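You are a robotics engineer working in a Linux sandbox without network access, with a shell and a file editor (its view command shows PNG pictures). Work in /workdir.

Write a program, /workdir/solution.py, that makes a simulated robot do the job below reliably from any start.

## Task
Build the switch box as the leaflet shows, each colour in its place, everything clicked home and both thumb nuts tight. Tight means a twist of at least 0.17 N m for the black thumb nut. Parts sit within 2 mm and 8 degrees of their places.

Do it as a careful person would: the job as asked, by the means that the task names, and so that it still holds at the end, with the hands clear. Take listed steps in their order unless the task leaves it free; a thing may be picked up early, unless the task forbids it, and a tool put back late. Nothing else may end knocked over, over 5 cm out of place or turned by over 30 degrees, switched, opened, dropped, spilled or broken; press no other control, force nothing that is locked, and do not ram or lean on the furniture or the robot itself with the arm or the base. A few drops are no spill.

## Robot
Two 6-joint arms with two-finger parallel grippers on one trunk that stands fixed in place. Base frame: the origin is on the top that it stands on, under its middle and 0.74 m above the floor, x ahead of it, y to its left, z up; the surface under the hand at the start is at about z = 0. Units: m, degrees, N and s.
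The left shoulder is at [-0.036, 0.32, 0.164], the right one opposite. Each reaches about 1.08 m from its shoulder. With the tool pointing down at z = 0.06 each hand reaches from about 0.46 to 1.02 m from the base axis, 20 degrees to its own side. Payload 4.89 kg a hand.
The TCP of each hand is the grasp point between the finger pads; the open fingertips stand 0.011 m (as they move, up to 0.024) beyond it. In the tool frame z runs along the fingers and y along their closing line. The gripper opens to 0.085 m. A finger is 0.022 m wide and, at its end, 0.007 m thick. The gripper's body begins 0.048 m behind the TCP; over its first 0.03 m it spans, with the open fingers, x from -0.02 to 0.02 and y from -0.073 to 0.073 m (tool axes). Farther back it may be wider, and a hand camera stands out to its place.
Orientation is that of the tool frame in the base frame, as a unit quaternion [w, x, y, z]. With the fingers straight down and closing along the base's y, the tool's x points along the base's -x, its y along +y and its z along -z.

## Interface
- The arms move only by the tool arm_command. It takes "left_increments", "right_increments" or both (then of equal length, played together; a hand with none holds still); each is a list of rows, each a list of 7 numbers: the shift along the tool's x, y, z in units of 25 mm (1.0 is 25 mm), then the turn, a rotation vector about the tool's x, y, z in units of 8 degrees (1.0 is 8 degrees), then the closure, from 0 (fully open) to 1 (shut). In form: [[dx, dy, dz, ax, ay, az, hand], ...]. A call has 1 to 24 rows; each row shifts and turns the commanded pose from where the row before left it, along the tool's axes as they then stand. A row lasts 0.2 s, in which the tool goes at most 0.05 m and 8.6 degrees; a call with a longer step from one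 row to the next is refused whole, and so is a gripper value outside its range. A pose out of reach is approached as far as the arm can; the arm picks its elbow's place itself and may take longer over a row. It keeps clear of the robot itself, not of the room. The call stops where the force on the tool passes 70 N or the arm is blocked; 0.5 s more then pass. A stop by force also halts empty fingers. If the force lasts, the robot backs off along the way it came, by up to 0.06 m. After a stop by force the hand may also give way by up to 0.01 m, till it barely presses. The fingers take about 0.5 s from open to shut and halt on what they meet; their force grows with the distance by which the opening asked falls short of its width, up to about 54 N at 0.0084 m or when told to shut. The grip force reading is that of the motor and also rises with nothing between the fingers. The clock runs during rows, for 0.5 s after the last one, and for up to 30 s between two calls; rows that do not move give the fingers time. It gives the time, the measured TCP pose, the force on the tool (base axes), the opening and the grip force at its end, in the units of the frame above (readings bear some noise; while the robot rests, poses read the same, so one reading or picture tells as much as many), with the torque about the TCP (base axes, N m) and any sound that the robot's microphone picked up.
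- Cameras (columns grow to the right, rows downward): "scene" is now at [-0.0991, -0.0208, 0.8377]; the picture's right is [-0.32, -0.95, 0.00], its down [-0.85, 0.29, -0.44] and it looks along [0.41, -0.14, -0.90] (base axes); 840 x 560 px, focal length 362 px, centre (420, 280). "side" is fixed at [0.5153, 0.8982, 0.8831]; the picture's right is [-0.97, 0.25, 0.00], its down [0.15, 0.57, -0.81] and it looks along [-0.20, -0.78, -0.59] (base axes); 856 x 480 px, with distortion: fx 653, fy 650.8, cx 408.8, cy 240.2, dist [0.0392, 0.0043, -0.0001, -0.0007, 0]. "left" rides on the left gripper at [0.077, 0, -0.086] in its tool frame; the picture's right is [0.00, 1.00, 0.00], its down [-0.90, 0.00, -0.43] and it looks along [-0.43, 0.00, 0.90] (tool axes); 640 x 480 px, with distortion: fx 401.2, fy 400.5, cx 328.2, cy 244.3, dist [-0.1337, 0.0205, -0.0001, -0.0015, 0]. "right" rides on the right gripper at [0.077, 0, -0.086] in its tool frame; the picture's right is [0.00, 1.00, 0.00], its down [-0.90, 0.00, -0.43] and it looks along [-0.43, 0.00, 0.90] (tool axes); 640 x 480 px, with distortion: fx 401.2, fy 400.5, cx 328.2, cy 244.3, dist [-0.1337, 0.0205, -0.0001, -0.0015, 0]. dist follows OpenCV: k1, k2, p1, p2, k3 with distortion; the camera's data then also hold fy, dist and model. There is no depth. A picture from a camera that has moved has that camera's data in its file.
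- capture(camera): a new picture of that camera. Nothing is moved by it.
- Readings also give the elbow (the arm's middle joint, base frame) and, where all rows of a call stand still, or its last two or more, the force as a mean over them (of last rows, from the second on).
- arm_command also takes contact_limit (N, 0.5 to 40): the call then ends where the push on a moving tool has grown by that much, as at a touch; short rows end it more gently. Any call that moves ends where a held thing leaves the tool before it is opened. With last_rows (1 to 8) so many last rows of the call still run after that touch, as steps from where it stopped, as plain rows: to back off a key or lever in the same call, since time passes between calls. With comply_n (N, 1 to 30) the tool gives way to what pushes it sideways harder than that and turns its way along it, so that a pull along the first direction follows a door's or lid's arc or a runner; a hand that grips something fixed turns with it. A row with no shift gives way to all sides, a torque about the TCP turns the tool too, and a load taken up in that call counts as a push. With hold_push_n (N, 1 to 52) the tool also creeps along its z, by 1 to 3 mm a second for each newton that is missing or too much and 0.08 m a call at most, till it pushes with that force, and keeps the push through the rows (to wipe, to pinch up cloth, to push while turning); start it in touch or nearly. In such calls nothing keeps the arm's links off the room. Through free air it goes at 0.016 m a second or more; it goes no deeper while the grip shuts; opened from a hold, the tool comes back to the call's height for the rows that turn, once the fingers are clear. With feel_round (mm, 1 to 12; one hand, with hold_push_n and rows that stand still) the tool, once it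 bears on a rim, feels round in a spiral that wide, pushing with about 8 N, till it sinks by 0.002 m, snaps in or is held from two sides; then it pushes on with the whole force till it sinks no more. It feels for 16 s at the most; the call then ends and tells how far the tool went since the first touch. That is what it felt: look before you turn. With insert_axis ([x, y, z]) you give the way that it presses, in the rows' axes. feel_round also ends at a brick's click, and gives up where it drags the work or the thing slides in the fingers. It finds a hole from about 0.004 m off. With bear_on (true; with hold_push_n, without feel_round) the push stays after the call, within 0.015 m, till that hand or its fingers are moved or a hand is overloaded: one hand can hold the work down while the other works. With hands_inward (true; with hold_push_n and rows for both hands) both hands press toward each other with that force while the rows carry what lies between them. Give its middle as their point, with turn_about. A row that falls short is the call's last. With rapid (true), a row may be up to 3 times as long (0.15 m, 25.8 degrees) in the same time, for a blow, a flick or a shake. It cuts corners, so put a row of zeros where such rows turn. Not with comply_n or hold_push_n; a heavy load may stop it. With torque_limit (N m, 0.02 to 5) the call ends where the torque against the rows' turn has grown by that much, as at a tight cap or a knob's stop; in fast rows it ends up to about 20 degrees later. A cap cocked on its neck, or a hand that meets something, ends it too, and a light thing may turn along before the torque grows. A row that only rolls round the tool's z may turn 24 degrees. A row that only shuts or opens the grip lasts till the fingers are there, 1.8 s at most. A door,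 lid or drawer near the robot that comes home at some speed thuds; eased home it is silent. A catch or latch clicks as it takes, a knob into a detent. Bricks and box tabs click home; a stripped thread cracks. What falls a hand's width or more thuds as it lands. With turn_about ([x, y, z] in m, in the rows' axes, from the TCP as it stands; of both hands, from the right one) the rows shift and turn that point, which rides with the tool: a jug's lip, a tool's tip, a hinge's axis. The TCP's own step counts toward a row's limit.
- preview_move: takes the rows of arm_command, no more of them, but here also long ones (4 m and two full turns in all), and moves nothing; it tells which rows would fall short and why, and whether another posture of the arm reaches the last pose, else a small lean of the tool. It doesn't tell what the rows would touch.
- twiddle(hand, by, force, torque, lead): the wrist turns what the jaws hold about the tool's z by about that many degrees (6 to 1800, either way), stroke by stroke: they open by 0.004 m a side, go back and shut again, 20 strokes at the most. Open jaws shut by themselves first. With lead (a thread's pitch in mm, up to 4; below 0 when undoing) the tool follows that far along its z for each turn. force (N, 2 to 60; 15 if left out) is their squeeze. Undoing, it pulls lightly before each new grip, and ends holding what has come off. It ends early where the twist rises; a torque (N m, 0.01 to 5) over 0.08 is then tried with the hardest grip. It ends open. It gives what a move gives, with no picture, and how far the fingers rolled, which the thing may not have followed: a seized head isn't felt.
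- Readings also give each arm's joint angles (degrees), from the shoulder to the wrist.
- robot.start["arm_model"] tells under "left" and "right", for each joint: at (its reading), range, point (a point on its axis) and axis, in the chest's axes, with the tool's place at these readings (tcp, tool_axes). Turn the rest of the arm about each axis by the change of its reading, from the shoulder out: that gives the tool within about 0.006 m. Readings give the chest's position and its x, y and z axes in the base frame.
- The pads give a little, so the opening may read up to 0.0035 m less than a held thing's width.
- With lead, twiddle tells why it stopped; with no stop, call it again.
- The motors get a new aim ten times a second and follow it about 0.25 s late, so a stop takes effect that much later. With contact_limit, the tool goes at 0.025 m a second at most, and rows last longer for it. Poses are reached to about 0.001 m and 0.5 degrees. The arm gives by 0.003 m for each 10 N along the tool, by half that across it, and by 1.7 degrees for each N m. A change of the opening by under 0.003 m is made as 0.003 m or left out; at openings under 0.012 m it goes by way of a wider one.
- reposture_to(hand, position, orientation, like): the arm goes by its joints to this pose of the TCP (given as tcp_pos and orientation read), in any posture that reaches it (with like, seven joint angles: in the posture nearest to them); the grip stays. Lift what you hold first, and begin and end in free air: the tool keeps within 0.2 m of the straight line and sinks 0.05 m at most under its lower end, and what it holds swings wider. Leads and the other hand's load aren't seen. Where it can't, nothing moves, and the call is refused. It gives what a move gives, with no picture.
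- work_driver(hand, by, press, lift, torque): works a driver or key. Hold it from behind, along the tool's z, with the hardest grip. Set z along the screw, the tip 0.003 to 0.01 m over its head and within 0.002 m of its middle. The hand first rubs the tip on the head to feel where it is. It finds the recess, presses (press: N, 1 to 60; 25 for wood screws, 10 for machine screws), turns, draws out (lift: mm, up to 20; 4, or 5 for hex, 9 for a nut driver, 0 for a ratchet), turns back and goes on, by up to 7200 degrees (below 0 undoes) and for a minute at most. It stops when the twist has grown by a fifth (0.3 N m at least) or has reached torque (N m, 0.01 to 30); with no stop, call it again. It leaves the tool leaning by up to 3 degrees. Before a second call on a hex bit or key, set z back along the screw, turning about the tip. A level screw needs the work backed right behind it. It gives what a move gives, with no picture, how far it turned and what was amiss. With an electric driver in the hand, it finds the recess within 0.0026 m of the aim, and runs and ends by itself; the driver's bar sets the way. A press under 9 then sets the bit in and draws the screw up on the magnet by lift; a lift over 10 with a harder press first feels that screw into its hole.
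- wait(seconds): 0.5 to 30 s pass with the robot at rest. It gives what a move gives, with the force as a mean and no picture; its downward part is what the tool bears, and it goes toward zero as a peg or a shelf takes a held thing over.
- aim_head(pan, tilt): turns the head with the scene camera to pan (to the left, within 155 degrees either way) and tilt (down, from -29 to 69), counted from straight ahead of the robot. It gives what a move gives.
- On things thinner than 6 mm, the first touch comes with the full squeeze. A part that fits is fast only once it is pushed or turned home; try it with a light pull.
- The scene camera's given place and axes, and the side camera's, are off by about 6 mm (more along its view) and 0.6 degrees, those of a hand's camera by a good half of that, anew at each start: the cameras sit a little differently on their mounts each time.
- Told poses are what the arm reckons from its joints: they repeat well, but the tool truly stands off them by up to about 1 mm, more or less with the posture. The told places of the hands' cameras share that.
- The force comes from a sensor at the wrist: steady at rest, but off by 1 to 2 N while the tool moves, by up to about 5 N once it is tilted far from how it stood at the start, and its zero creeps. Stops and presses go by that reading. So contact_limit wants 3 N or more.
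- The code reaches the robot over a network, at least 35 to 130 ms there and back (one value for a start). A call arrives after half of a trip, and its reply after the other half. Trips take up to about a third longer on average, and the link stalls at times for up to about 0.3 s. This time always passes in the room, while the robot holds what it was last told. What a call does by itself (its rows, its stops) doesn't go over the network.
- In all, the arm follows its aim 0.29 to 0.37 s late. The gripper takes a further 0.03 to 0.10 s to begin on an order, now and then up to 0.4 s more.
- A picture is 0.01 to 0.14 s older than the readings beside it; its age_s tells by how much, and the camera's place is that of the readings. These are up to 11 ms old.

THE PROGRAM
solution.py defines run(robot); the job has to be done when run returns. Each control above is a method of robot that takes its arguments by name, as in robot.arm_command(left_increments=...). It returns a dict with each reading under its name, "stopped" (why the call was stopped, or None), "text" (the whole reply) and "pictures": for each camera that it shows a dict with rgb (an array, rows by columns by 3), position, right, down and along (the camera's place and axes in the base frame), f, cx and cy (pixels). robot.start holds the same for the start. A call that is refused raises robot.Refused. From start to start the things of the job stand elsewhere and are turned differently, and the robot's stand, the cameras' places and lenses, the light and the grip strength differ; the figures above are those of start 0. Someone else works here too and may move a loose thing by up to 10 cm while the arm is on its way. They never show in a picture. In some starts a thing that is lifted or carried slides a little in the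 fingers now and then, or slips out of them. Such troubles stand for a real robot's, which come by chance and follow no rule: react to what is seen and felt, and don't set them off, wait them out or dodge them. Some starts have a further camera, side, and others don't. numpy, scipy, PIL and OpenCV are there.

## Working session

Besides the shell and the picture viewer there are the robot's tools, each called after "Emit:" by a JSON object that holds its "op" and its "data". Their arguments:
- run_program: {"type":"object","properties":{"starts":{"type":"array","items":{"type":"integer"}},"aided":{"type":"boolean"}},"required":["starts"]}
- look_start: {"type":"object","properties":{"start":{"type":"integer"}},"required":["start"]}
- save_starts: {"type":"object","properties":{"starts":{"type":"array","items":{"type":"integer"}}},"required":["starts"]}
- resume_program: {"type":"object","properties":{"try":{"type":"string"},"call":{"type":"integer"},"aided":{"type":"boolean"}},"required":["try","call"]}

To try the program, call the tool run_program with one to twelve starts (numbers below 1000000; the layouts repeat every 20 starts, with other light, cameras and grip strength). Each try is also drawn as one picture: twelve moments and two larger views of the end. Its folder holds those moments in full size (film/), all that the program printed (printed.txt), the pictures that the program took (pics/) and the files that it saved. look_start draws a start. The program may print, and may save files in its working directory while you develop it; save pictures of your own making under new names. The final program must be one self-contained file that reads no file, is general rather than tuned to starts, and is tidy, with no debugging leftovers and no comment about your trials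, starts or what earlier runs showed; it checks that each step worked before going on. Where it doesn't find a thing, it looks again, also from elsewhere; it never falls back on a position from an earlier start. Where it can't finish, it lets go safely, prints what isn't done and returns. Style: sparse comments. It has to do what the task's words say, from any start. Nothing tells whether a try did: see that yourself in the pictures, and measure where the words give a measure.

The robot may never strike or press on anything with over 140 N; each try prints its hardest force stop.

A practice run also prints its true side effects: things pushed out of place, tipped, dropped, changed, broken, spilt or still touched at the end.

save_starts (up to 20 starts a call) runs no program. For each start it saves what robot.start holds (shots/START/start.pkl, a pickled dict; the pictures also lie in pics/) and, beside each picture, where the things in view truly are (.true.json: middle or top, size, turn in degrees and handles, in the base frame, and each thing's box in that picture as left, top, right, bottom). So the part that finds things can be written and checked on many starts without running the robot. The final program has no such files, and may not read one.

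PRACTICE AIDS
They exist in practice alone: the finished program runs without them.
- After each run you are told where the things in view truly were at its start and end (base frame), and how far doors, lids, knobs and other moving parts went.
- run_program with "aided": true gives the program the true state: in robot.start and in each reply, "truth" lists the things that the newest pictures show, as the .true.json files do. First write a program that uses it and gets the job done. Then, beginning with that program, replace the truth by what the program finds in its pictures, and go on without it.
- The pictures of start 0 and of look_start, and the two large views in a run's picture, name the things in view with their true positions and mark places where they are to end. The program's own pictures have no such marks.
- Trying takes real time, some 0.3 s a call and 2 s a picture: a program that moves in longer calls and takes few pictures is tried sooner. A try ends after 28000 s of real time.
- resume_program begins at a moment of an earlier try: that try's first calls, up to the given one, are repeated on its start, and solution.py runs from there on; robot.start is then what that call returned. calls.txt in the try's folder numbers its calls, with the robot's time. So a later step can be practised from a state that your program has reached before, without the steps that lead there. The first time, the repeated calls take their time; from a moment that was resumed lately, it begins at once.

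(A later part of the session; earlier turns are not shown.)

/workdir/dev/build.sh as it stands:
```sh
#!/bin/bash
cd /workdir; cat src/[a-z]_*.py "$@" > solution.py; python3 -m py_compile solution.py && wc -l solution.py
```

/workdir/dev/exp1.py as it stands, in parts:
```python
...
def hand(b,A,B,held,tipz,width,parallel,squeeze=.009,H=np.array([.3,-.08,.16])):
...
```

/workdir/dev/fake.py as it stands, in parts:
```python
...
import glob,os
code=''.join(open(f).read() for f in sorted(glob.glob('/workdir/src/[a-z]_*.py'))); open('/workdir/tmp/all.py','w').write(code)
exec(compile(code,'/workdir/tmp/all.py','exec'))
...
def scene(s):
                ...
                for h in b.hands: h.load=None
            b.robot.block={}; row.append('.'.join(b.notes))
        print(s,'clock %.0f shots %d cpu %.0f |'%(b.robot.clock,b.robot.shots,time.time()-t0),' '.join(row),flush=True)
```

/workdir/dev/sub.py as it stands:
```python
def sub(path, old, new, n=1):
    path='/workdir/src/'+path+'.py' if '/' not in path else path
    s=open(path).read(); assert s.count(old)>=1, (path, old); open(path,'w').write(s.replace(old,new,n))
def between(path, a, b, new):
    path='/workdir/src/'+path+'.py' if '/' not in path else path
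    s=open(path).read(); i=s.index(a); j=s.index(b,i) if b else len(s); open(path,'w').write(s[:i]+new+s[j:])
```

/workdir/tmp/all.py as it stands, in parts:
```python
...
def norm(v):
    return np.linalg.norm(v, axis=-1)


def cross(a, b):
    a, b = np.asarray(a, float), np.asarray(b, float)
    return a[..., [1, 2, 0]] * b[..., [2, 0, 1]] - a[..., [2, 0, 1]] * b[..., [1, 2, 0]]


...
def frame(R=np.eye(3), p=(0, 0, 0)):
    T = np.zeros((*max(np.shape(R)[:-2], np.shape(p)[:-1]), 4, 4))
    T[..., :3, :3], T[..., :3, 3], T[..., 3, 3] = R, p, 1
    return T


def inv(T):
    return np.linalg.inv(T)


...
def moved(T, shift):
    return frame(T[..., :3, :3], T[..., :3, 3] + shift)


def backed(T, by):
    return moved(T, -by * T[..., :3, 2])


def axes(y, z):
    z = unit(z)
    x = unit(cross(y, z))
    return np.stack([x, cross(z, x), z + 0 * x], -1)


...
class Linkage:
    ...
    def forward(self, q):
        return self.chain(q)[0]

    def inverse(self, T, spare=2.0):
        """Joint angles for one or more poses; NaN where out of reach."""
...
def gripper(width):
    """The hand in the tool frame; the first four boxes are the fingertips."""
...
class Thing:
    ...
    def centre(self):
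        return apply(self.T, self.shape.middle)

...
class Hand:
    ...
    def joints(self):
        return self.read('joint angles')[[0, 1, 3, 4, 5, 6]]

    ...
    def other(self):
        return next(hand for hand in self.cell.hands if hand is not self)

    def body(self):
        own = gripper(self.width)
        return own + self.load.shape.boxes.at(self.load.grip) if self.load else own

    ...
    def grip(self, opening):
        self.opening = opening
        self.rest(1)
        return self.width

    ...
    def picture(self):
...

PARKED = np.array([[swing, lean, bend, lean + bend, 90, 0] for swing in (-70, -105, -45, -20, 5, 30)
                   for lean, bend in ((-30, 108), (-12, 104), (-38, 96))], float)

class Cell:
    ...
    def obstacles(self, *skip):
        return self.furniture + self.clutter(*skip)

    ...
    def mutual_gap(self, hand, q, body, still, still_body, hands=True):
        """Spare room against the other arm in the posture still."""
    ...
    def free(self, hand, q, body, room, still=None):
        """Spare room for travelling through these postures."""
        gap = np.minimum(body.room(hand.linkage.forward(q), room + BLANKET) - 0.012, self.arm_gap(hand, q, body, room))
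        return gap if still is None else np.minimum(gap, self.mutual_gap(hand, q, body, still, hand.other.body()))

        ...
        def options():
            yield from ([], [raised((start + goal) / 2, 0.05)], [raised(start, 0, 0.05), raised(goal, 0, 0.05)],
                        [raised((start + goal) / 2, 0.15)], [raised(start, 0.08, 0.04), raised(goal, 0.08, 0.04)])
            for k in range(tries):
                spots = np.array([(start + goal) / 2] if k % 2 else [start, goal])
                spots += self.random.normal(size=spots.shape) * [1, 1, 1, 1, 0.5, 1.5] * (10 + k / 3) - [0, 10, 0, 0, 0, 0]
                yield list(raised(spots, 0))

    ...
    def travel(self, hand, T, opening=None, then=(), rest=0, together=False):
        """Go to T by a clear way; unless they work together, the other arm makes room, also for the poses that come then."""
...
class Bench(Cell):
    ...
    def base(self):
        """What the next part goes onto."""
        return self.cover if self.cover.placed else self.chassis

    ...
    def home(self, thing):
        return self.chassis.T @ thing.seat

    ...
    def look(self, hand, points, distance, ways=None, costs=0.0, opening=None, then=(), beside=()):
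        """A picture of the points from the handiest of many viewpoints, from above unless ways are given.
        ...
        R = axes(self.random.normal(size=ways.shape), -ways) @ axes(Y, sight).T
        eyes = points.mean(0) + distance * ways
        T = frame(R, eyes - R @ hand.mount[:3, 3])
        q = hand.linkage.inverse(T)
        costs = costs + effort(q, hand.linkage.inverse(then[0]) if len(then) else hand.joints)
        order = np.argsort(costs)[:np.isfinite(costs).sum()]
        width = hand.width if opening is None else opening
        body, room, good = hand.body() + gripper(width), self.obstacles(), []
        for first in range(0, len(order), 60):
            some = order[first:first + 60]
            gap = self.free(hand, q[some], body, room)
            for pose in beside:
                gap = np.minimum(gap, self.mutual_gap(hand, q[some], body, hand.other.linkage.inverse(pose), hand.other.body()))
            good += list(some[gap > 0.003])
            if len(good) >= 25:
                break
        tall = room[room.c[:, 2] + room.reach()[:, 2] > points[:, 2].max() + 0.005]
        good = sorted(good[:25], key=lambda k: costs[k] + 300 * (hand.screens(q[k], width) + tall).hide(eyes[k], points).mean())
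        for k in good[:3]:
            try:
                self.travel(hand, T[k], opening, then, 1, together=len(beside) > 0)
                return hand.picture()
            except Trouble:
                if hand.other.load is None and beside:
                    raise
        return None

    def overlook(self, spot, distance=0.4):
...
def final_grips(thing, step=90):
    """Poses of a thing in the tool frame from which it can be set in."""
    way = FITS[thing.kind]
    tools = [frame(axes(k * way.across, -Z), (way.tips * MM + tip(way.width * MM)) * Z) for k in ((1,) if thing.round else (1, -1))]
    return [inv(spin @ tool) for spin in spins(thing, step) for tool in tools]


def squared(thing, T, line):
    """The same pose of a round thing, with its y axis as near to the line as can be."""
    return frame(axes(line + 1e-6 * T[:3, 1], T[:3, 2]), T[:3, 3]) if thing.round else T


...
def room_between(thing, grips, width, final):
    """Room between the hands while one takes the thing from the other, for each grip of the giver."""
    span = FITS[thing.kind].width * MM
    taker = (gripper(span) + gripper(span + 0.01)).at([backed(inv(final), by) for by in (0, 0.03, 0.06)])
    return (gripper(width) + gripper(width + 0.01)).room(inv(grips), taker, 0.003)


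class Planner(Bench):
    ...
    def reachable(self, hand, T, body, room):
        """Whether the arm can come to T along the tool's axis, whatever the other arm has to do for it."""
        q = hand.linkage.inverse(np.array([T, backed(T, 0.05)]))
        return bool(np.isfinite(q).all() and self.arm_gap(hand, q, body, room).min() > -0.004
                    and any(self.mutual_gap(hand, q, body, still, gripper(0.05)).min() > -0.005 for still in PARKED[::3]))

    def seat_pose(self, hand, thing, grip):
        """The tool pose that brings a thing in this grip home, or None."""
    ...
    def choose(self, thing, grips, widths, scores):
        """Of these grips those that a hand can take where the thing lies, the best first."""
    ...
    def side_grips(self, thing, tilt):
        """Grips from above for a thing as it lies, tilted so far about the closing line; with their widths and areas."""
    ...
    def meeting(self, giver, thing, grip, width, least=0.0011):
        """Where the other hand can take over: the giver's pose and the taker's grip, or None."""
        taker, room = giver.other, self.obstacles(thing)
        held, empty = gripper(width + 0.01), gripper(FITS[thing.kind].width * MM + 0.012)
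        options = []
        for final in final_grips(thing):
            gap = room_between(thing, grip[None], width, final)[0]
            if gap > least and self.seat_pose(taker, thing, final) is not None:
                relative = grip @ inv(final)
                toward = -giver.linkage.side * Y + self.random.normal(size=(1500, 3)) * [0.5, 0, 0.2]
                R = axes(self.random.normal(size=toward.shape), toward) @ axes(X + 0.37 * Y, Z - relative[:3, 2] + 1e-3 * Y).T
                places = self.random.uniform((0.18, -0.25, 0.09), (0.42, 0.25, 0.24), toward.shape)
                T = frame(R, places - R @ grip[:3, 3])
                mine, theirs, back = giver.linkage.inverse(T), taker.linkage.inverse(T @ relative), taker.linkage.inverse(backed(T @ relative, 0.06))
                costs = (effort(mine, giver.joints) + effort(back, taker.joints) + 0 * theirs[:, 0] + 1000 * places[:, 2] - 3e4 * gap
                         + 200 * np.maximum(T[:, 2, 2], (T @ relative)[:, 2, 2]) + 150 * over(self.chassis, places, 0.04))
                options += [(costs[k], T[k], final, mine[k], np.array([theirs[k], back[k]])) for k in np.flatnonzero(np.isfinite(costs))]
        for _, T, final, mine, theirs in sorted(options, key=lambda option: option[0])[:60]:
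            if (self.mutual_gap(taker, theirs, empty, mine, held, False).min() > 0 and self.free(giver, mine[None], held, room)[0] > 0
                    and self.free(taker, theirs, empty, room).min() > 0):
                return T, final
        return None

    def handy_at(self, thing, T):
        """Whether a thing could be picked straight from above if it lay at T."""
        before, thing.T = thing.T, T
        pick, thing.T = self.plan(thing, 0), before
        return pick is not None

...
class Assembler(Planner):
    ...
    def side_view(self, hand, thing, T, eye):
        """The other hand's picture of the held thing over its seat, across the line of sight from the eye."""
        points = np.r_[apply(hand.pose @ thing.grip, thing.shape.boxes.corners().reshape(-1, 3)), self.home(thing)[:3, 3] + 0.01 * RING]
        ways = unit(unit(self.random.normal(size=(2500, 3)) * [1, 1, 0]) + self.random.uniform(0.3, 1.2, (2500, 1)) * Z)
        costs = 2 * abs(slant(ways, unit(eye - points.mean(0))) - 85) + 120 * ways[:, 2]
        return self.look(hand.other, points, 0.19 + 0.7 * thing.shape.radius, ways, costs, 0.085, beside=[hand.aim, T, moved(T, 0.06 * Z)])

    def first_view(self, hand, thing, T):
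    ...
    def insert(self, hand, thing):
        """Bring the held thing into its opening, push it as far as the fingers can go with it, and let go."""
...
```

```bash
cd /workdir && export OMP_NUM_THREADS=1 OPENBLAS_NUM_THREADS=1; cat > tmp/w2.py <<'E'
import sys; sys.path.insert(0,'dev')
import fake; from fake import *
b=scene(4); L,R=b.hands; print(R.linkage.limits.T)
cases=[[69,61,44,105,90,-122],[67,43,85,141,83,-25],[72,43,69,125,94,-159],[78,39,73,116,104,-105]]
swings=[-175,-150,-125,-100,-70,-40,-10,20,45,70,95,120]
print('       ',np.array(swings)*1.)
for q in cases:
    print(q,L.linkage.forward(np.array(q,float))[:3,3])
    for lean,bend in((-38,96),(-30,108),(-12,104),(-12,70),(5,80),(-50,80)):
        P=np.array([[s,lean,bend,lean+bend,90,0] for s in swings],float)
        print((lean,bend),np.array([b.mutual_gap(L,np.array([q],float),gripper(.04),p,gripper(.05),False)[0] for p in P]).round(3)*1e3, 'free' if q is cases[0] else '', (b.free(R,P,gripper(.085),b.obstacles())>0)*1 if q is cases[0] else '')
for s in range(20):
    c=scene(s); print(s,[(t.name,(t.centre[:2]*100).round().tolist()) for t in c.parts if t.T is not None and min(norm(t.centre[:2]-h.linkage.base[:2]) for h in c.hands)<.24])
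E
timeout 500 python3 tmp/w2.py
```

```text
[[-170.  -95.    2.  -66. -170. -175.]
 [ 170.  112.  164.  273.  170.  175.]]
        [-175. -150. -125. -100.  -70.  -40.  -10.   20.   45.   70.   95.  120.]
[69, 61, 44, 105, 90, -122] [ 0.24 -0.42  0.03]
(-38, 96) [  13.  -58. -113. -108.  -81.  -23.   24.   43.   43.   43.   43.   43.] free [1 1 1 1 1 1 1 1 1 1 1 1]
(-30, 108) [  28.  -37.  -95. -106.  -92.  -27.   24.  -15.   24.   38.   43.   43.] free [1 1 1 1 1 1 1 1 1 1 1 1]
(-12, 104) [ 39.  10. -50. -97. -96. -51.  19.  39. -61. -83.  21.  43.] free [1 1 1 1 1 1 1 1 1 1 0 1]
(-12, 70) [ 39.  10. -50. -97. -96. -51.  19.  43.  43.  43.  43.  43.] free [1 1 1 1 1 1 1 1 1 1 0 1]
(5, 80) [ 39.  18. -35. -97. -94. -79. -10.  43.  20. -39.  43.  43.] free [1 1 1 1 1 1 1 1 1 1 0 0]
(-50, 80) [  -2.  -78. -110. -114.  -71.  -23.   24.   43.   43.   43.   43.   43.] free [1 1 1 1 1 0 1 1 1 1 1 1]
[67, 43, 85, 141, 83, -25] [ 0.2  -0.33  0.02]
(-38, 96) [ 32.  32.  18. -51. -74. -87. -14.  32.  32.  32.  32.  32.]  
(-30, 108) [ 32.  32.  32. -25. -70. -87. -14.  32.  32.  32.  32.  32.]  
(-12, 104) [ 32.  32.  32.   1. -70. -87. -14.  32. -58. -38.  32.  32.]  
(-12, 70) [ 32.  32.  32.   1. -70. -87. -14.  32.  32.  32.  32.  32.]  
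(5, 80) [ 32.  32.  32.   1. -70. -87. -14.  32.  23. -91.   1.  32.]  
(-50, 80) [ 32.  32. -10. -89. -76. -87. -14.  32.  32.  32.  32.  32.]  
[72, 43, 69, 125, 94, -159] [ 0.2  -0.38  0.12]
(-38, 96) [ -13.  -14.  -63.  -89. -108.  -63.  -18.  -13.  -13.  -13.  -13.  -13.]  
(-30, 108) [ -13.  -13.  -49.  -82. -113.  -70.  -18.  -52.  -15.  -13.  -13.  -13.]  
(-12, 104) [ -13.  -13.  -32.  -62. -117.  -93.  -38.  -13.  -55.  -26.  -13.  -13.]  
(-12, 70) [ -13.  -13.  -32.  -62. -117.  -93.  -38.  -13.  -13.  -13.  -13.  -13.]  
(5, 80) [ -13.  -13.  -32.  -62.  -94. -116.  -78.  -13.  -13.  -91.  -26.  -13.]  
(-50, 80) [-13. -35. -80. -95. -88. -63. -18. -13. -13. -13. -13. -13.]  
[78, 39, 73, 116, 104, -105] [ 0.14 -0.33  0.12]
(-38, 96) [ -27.  -27.  -27.  -47.  -98. -107.  -66.  -43.  -27.  -27.  -27.  -27.]  
(-30, 108) [ -27.  -27.  -27.  -42.  -81. -107.  -66.  -43.  -62.  -27.  -27.  -27.]  
(-12, 104) [-27. -27. -27. -42. -75. -85. -98. -43. -43. -47. -27. -27.]  
(-12, 70) [-27. -27. -27. -42. -75. -85. -98. -43. -27. -27. -27. -27.]  
(5, 80) [ -27.  -27.  -27.  -42.  -75.  -79. -101.  -82.  -27.  -89.  -45.  -27.]  
(-50, 80) [-27. -27. -37. -87. -93. -80. -66. -43. -27. -27. -27. -27.]  
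0 [('red fuse', [10.0, -58.0]), ('second nut', [26.0, -34.0]), ('meter', [23.0, -52.0]), ('yellow rocker', [18.0, -36.0]), ('blue lamp', [16.0, -62.0])]
1 [('blue fuse', [13.0, -27.0]), ('yellow fuse', [17.0, -32.0]), ('first nut', [16.0, -23.0]), ('yellow rocker', [27.0, -36.0]), ('green lamp', [7.0, -23.0])]
2 [('yellow lamp', [20.0, -26.0])]
3 [('brown fuse', [18.0, -25.0])]
4 [('blue lamp', [23.0, -42.0])]
5 [('yellow rocker', [20.0, -33.0])]
6 [('blue fuse', [20.0, -26.0]), ('blue lamp', [22.0, -35.0])]
7 [('red lamp', [25.0, -29.0])]
8 [('green rocker', [17.0, -29.0]), ('blue lamp', [27.0, -36.0])]
9 []
10 [('relay', [21.0, -42.0]), ('second nut', [21.0, -35.0])]
11 [('red fuse', [21.0, -33.0]), ('brown fuse', [22.0, -41.0]), ('second nut', [27.0, -37.0]), ('red lamp', [16.0, -25.0])]
12 [('second nut', [26.0, -30.0]), ('red lamp', [18.0, -23.0])]
13 [('yellow lamp', [19.0, -28.0])]
14 [('blue fuse', [15.0, -29.0])]
15 [('relay', [20.0, -32.0]), ('green rocker', [23.0, -39.0])]
16 [('brown fuse', [19.0, -26.0])]
17 [('second nut', [19.0, -39.0]), ('red rocker', [6.0, -21.0]), ('red lamp', [12.0, -32.0])]
18 [('red rocker', [16.0, -27.0])]
19 [('red fuse', [21.0, -27.0]), ('meter', [19.0, -35.0]), ('blue rocker', [16.0, -21.0]), ('red lamp', [27.0, -36.0])]
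```

```bash
cd /workdir && cat > tmp/e.py <<'E'
import sys; sys.path.insert(0,'dev')
from sub import *
sub('f_hand','''for swing in (-70, -105, -45, -20, 5, 30)
                   for lean, bend in ((-30, 108), (-12, 104), (-38, 96))], float)''','''for swing in (-70, -105, -45, -20, 5, 30, 55, 85)
                   for lean, bend in ((-38, 96), (-30, 108), (-12, 104), (-12, 70))], float)''')
sub('h_grasp','PARKED[::3]','PARKED[::4]')
sub('g_bench','''        for first in range(0, len(order), 60):
            some = order[first:first + 60]
            gap = self.free(hand, q[some], body, room)
            for pose in beside:
                gap = np.minimum(gap, self.mutual_gap(hand, q[some], body, hand.other.linkage.inverse(pose), hand.other.body()))
''','''        stills = [hand.other.linkage.inverse(pose) for pose in beside]
        if not stills:
            ends = hand.linkage.inverse(np.array([T[order[0]], *then])) if len(order) else hand.joints[None]
            stills = [max(PARKED[::4], key=lambda still: self.mutual_gap(hand, ends, body, still, hand.other.body()).sum())]
        for first in range(0, len(order), 60):
            some = order[first:first + 60]
            gap = self.free(hand, q[some], body, room)
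            for still in stills:
                gap = np.minimum(gap, self.mutual_gap(hand, q[some], body, still, hand.other.body()))
''')
sub('i_job','''        return self.look(hand.other, points, 0.19 + 0.7 * thing.shape.radius, ways, costs, 0.085, beside=[hand.aim, T, moved(T, 0.06 * Z)])
''','''        for distance in np.array([0.19, 0.24, 0.3]) + 0.7 * thing.shape.radius:
            if view := self.look(hand.other, points, distance, ways, costs, 0.085, beside=[hand.aim, T, moved(T, 0.06 * Z)]):
                return view
        return None
''')
sub('g_bench','''            try:
                self.travel(hand, T[k], opening, then, 1, together=len(beside) > 0)
                return hand.picture()
            except Trouble:
                if hand.other.load is None and beside:
                    raise
''','''            loads = [h.load for h in self.hands]
            try:
                self.travel(hand, T[k], opening, then, 1, together=len(beside) > 0)
                return hand.picture()
            except Trouble:
                if loads != [h.load for h in self.hands]:
                    raise
''')
sub('/workdir/dev/fake.py',"open('/workdir/tmp/all.py','w').write(code)","open('/workdir/tmp/all.py','w').write(code) if not os.environ.get('NOW') else 0")
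sub('/workdir/dev/fake.py',"b.robot.block={}; row.append('.'.join(b.notes))","b.robot.block={}; row.append('.'.join(b.notes).replace('ASIDEFAIL','AF'))")
E
python3 tmp/e.py; dev/build.sh dev/trace.py; export OMP_NUM_THREADS=1 OPENBLAS_NUM_THREADS=1; cat > dev/fakes.sh <<'E'
#!/bin/bash
cd /workdir; export OMP_NUM_THREADS=1 OPENBLAS_NUM_THREADS=1; rm -f tmp/fk_*
echo "$@" | tr ' ' '\n' | xargs -P2 -I{} sh -c 'python3 dev/fake.py {} > tmp/fk_{} 2>&1'
for s in "$@"; do grep -v -E '^  File "/nix|^Thread' tmp/fk_$s | head -14 | cut -c1-300; done
E
chmod +x dev/fakes.sh; dev/fakes.sh 4 5 6 8 10 11 13 15 17 18 19 1
```

```text
2119 solution.py
4 clock 653 shots 142 cpu 53 | l0.H r0.H r0.H r0n.H r0.H r0 r0 r0 l0 l0.H r0.H r0.H l0.H l0.H r0.H r0.H l0.H
5 clock 732 shots 146 cpu 90 | r0.H r0.H l15.h.PUT.l0.H l0.H.noviewS r1.H r0 r0 r0 r24 r0.H r0.H l0.H.noviewS l0.H r0.H r0.H DRAG75.l0.H r0.H
6 clock 739 shots 142 cpu 60 | l0.H r0.H r0.H l0.H r0.H r0 l0 r0 r1 l0.H l0.H r0.H l0.H r0.H r0.H l0.H l0.H
8 clock 770 shots 150 cpu 103 | l0.H r0.H r0.H l0.H r0.H r0 r27 r0 r0 r0n.h.PUT.r0.H l0.H l15.H r0.H l0.H DRAG75.l0.H l0.h.PUT.l0.H.noviewS.noviewS AF.AF.AF.AF.AF.AF.noview.l0.H
10 clock 744 shots 146 cpu 106 | l0.H r0.H l0.H r0.H l0.H r0 r0.h.PUT.r0 l0 l1 l0.H r0.H l0.H r0.H r0.H l0.H r0.H DRAG50.l0.H
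11 clock 747 shots 145 cpu 62 | r0.H l0.H l0.H l0.H r0.H l0 l0 l0 l0 r0.H l1.H r0.H r0.H l0.H r0.H l0.H r45.h.PUT.r0.H
/workdir/tmp/all.py:486: RuntimeWarning: invalid value encountered in divide
  contrast = (rise / (norm(colour[:, 2:] + colour[:, :-2]) / 2 + 0.25 * view.light[::16, ::16].mean()))[:, 1:-1]
13 clock 810 shots 155 cpu 157 | l0.H l45.h.PUT.l0.H r15.h.PUT.r0.H l0.h.PUT.l0.H.noviewS l0.H.noviewS r0 noview.l0 r0 r0.noviewS.noviewS.noviewS r0.H r0.H r0.H r0.H r15.H r15.h.PUT.r0.H l0.H.noviewS.noviewS noview.l0.H
15 clock 785 shots 159 cpu 104 | l0.h.PUT.l0.H r0.H r0.H l0.H l1.H r0 l0 r0.h.PUT.r0.h.PUT.r0.h.PUT.r0.h.PUT.l15.h.PUT.l15.H.TROUBLE second nut no grip for setting it in[ 0.2  -0.03  0.01] l0 r0.H l0.H r0.H r0.H l0.H r0.H l15n.H r0.H
17 clock 682 shots 139 cpu 62 | r0.H l0.H r0.H r0.H l0.H.noviewS r0 l0 l0 r1 l0.H l0 l0.H r0.H AF.AF.AF.l15.H r0.H l0.H r0.H
18 clock 747 shots 143 cpu 91 | l0.H.noviewS AF.l0.H.noviewS AF.l0.H.noviewS r0.H l0.H.noviewS l0 r0.noviewS r0 r1 l0.H l15.H l0.H r0.H DRAG50.l0.H r0.H r0.H r0.H
19 clock 698 shots 145 cpu 63 | r0.H l0.H r0.H l0.H r0.H r0 r0 r0 l0 l0.H r0.H l0n.h.PUT.l0.H l0.H l0.H r0.H l30.H r0.H
1 clock 788 shots 148 cpu 58 | l0.H r0n.H l0.H r30.h.PUT.r0.H l1.H r0 l0 l0 l0 l0.H l0.H l0.H r0.H l15.h.PUT.l0.H l0.H r30.H l0.H
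```

```bash
cd /workdir && export OMP_NUM_THREADS=1 OPENBLAS_NUM_THREADS=1; cat > tmp/w2.py <<'E'
import sys; sys.path.insert(0,'dev')
import fake; from fake import *
b=scene(15); order=[*b.parts[:5],b.cover,*b.parts[5:]]; th=[t for t in order if t.name=='second nut'][0]
for t in order[:order.index(th)]: t.placed=True; t.T=b.home(t)
print(th.T); th.T=squared(th,th.T,cross(Z,th.T[:3,2])); print(th.T)
grips,widths,areas=b.side_grips(th,0); print(len(grips),set(widths))
for w in set(widths):
    g=np.array([room_between(th,grips[widths==w],w,f) for f in final_grips(th)]).max(0); print(w,g.max(),(g>.0012).sum(),areas[widths==w].max())
    good=g>.0012
    picks=list(itertools.islice(b.choose(th,grips[widths==w][good],widths[widths==w][good],g[good]*150),3)); print(len(picks),[b.meeting(p.hand,th,p.grip,p.width) is not None for p in picks])
E
timeout 500 python3 tmp/w2.py
```

```text
[[ 1.    0.    0.    0.43]
 [ 0.   -1.   -0.   -0.29]
 [ 0.    0.   -1.    0.02]
 [ 0.    0.    0.    1.  ]]
[[-0.92  0.39  0.    0.43]
 [ 0.39  0.92 -0.   -0.29]
 [-0.    0.   -1.    0.02]
 [ 0.    0.    0.    1.  ]]
556 {np.float64(0.0246), np.float64(0.0129)}
0.0246 0.0013499989969501928 456 3.7394425370386255e-05
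3 [False, False, False]
0.0129 0.003 100 9.065315241305759e-06
3 [False, False, False]
```

```bash
cd /workdir && export OMP_NUM_THREADS=1 OPENBLAS_NUM_THREADS=1; cat >> tmp/w2.py <<'E'
p=picks[0]; giver=p.hand; taker=giver.other; final=final_grips(th)[0]; self=b; grip=p.grip; room=b.obstacles(th)
relative = grip @ inv(final); print(relative,b.seat_pose(taker,th,final) is not None)
toward = -giver.linkage.side * Y + self.random.normal(size=(15000, 3)) * [0.5, 0, 0.2]
R = axes(self.random.normal(size=toward.shape), toward) @ axes(X + 0.37 * Y, Z - relative[:3, 2] + 1e-3 * Y).T
places = self.random.uniform((0.18, -0.25, 0.09), (0.42, 0.25, 0.34), toward.shape)
T = frame(R, places - R @ grip[:3, 3])
mine, theirs, back = giver.linkage.inverse(T), taker.linkage.inverse(T @ relative), taker.linkage.inverse(backed(T @ relative, 0.06))
ok=np.isfinite(mine+theirs+back).all(1); print(np.isfinite(mine).all(1).mean(),np.isfinite(theirs).all(1).mean(),ok.mean())
k=np.flatnonzero(ok)[:600]; f1=b.free(giver,mine[k],gripper(.02),room); f2=b.free(taker,back[k],gripper(.04),room); g=(f1>0)&(f2>0); print((f1>0).mean(),(f2>0).mean(),g.mean())
print(np.percentile(places[k][g],[0,10,50,90,100],axis=0),np.percentile(T[k][g][:,:3,2],[0,10,50,90,100],axis=0)); print(mine[k][g][:5],theirs[k][g][:5])
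E
timeout 500 python3 tmp/w2.py | tail -28
```

```text
0.0246 0.0013499989969501928 456 3.7394425370386255e-05
3 [False, False, False]
0.0129 0.003 100 9.065315241305759e-06
3 [False, False, False]
[[-1.    0.    0.    0.01]
 [ 0.    1.    0.    0.  ]
 [-0.    0.   -1.    0.05]
 [ 0.    0.    0.    1.  ]] True
0.5597333333333333 0.5531333333333334 0.349
0.7083333333333334 0.4766666666666667 0.36
[[ 0.18 -0.25  0.13]
 [ 0.24 -0.22  0.22]
 [ 0.33 -0.11  0.29]
 [ 0.39  0.18  0.33]
 [ 0.42  0.25  0.34]] [[-0.78  0.61 -0.42]
 [-0.58  0.76 -0.13]
 [-0.12  0.92  0.06]
 [ 0.43  0.99  0.29]
 [ 0.75  1.    0.56]]
[[   8.4    41.86  137.44  -17.22   24.18  -60.92]
 [ -22.65   10.28  105.95   28.69   54.35 -135.5 ]
 [   2.23   30.97   90.96   24.04   50.06 -158.14]
 [ -26.55  -13.08  134.5    18.82   31.47 -134.84]
 [  50.1    31.74  134.02  256.23   72.51  156.7 ]] [[  16.27  -17.29  156.03  174.12   28.63   -3.98]
 [  52.23   33.84  114.36  240.07   83.78 -136.74]
 [  52.31   28.34  131.04  242.97  104.16 -151.49]
 [  31.82   15.2   134.97  228.94   36.49 -133.09]
 [ -23.91   -6.34  132.02   36.06   46.4   156.82]]
```

```bash
cd /workdir && cat > tmp/e.py <<'E'
import sys; sys.path.insert(0,'dev')
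from sub import *
sub('h_grasp','(0.42, 0.25, 0.24), toward.shape)','(0.42, 0.25, 0.3), toward.shape)')
sub('h_grasp','size=(1500, 3)','size=(2000, 3)')
between('h_grasp','        for _, T, final, mine, theirs in sorted(','    def handy_at','''        options.sort(key=lambda option: option[0])
        for first in range(0, min(len(options), 480), 40):
            some = options[first:first + 40]
            for (_, T, final, mine, theirs), gap in zip(some, self.free(giver, np.array([option[3] for option in some]), held, room)):
                if gap > 0 and self.free(taker, theirs, empty, room).min() > 0 and self.mutual_gap(taker, theirs, empty, mine, held, False).min() > 0:
                    return T, final
        return None

''')
E
python3 tmp/e.py; dev/build.sh dev/trace.py; dev/fakes.sh 15 13 0 7
```

```text
2121 solution.py
15 clock 730 shots 148 cpu 70 | l0.h.PUT.l0.H r0.H r0.H l0.H l1.H r0 r0 r0.H l0 r0.H l0.H r0.H r0.H l0.H r0.H l15n.H r0.H
/workdir/tmp/all.py:486: RuntimeWarning: invalid value encountered in divide
  contrast = (rise / (norm(colour[:, 2:] + colour[:, :-2]) / 2 + 0.25 * view.light[::16, ::16].mean()))[:, 1:-1]
13 clock 817 shots 155 cpu 87 | l0.H.noviewS l45.h.PUT.l0.H.noviewS r15.h.PUT.r0.H l0.h.PUT.l0.H l0.H r0 noview.noview.l0 l0 l0 r0.H r0.H r0.H r0.H r15.H r15.h.PUT.r0.H l0.H.noviewS l0.H
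0 clock 755 shots 148 cpu 65 | l0.H r30.h.PUT.r0.H l0.H r0.H r0.H r0 r0 l0 l15.h.PUT.l0 l0.H r0.H l0.H l0.H r0.H r0.H r0.H r15.H
7 clock 739 shots 151 cpu 50 | r30.h.PUT.r0.H l0.h.PUT.l0n.H r0.H r0.H r0.H r0 r0 r0 l1 r0.H r0.H r0.H l0.h.PUT.l0.H l0.H r0.H l0.H r0.H
```

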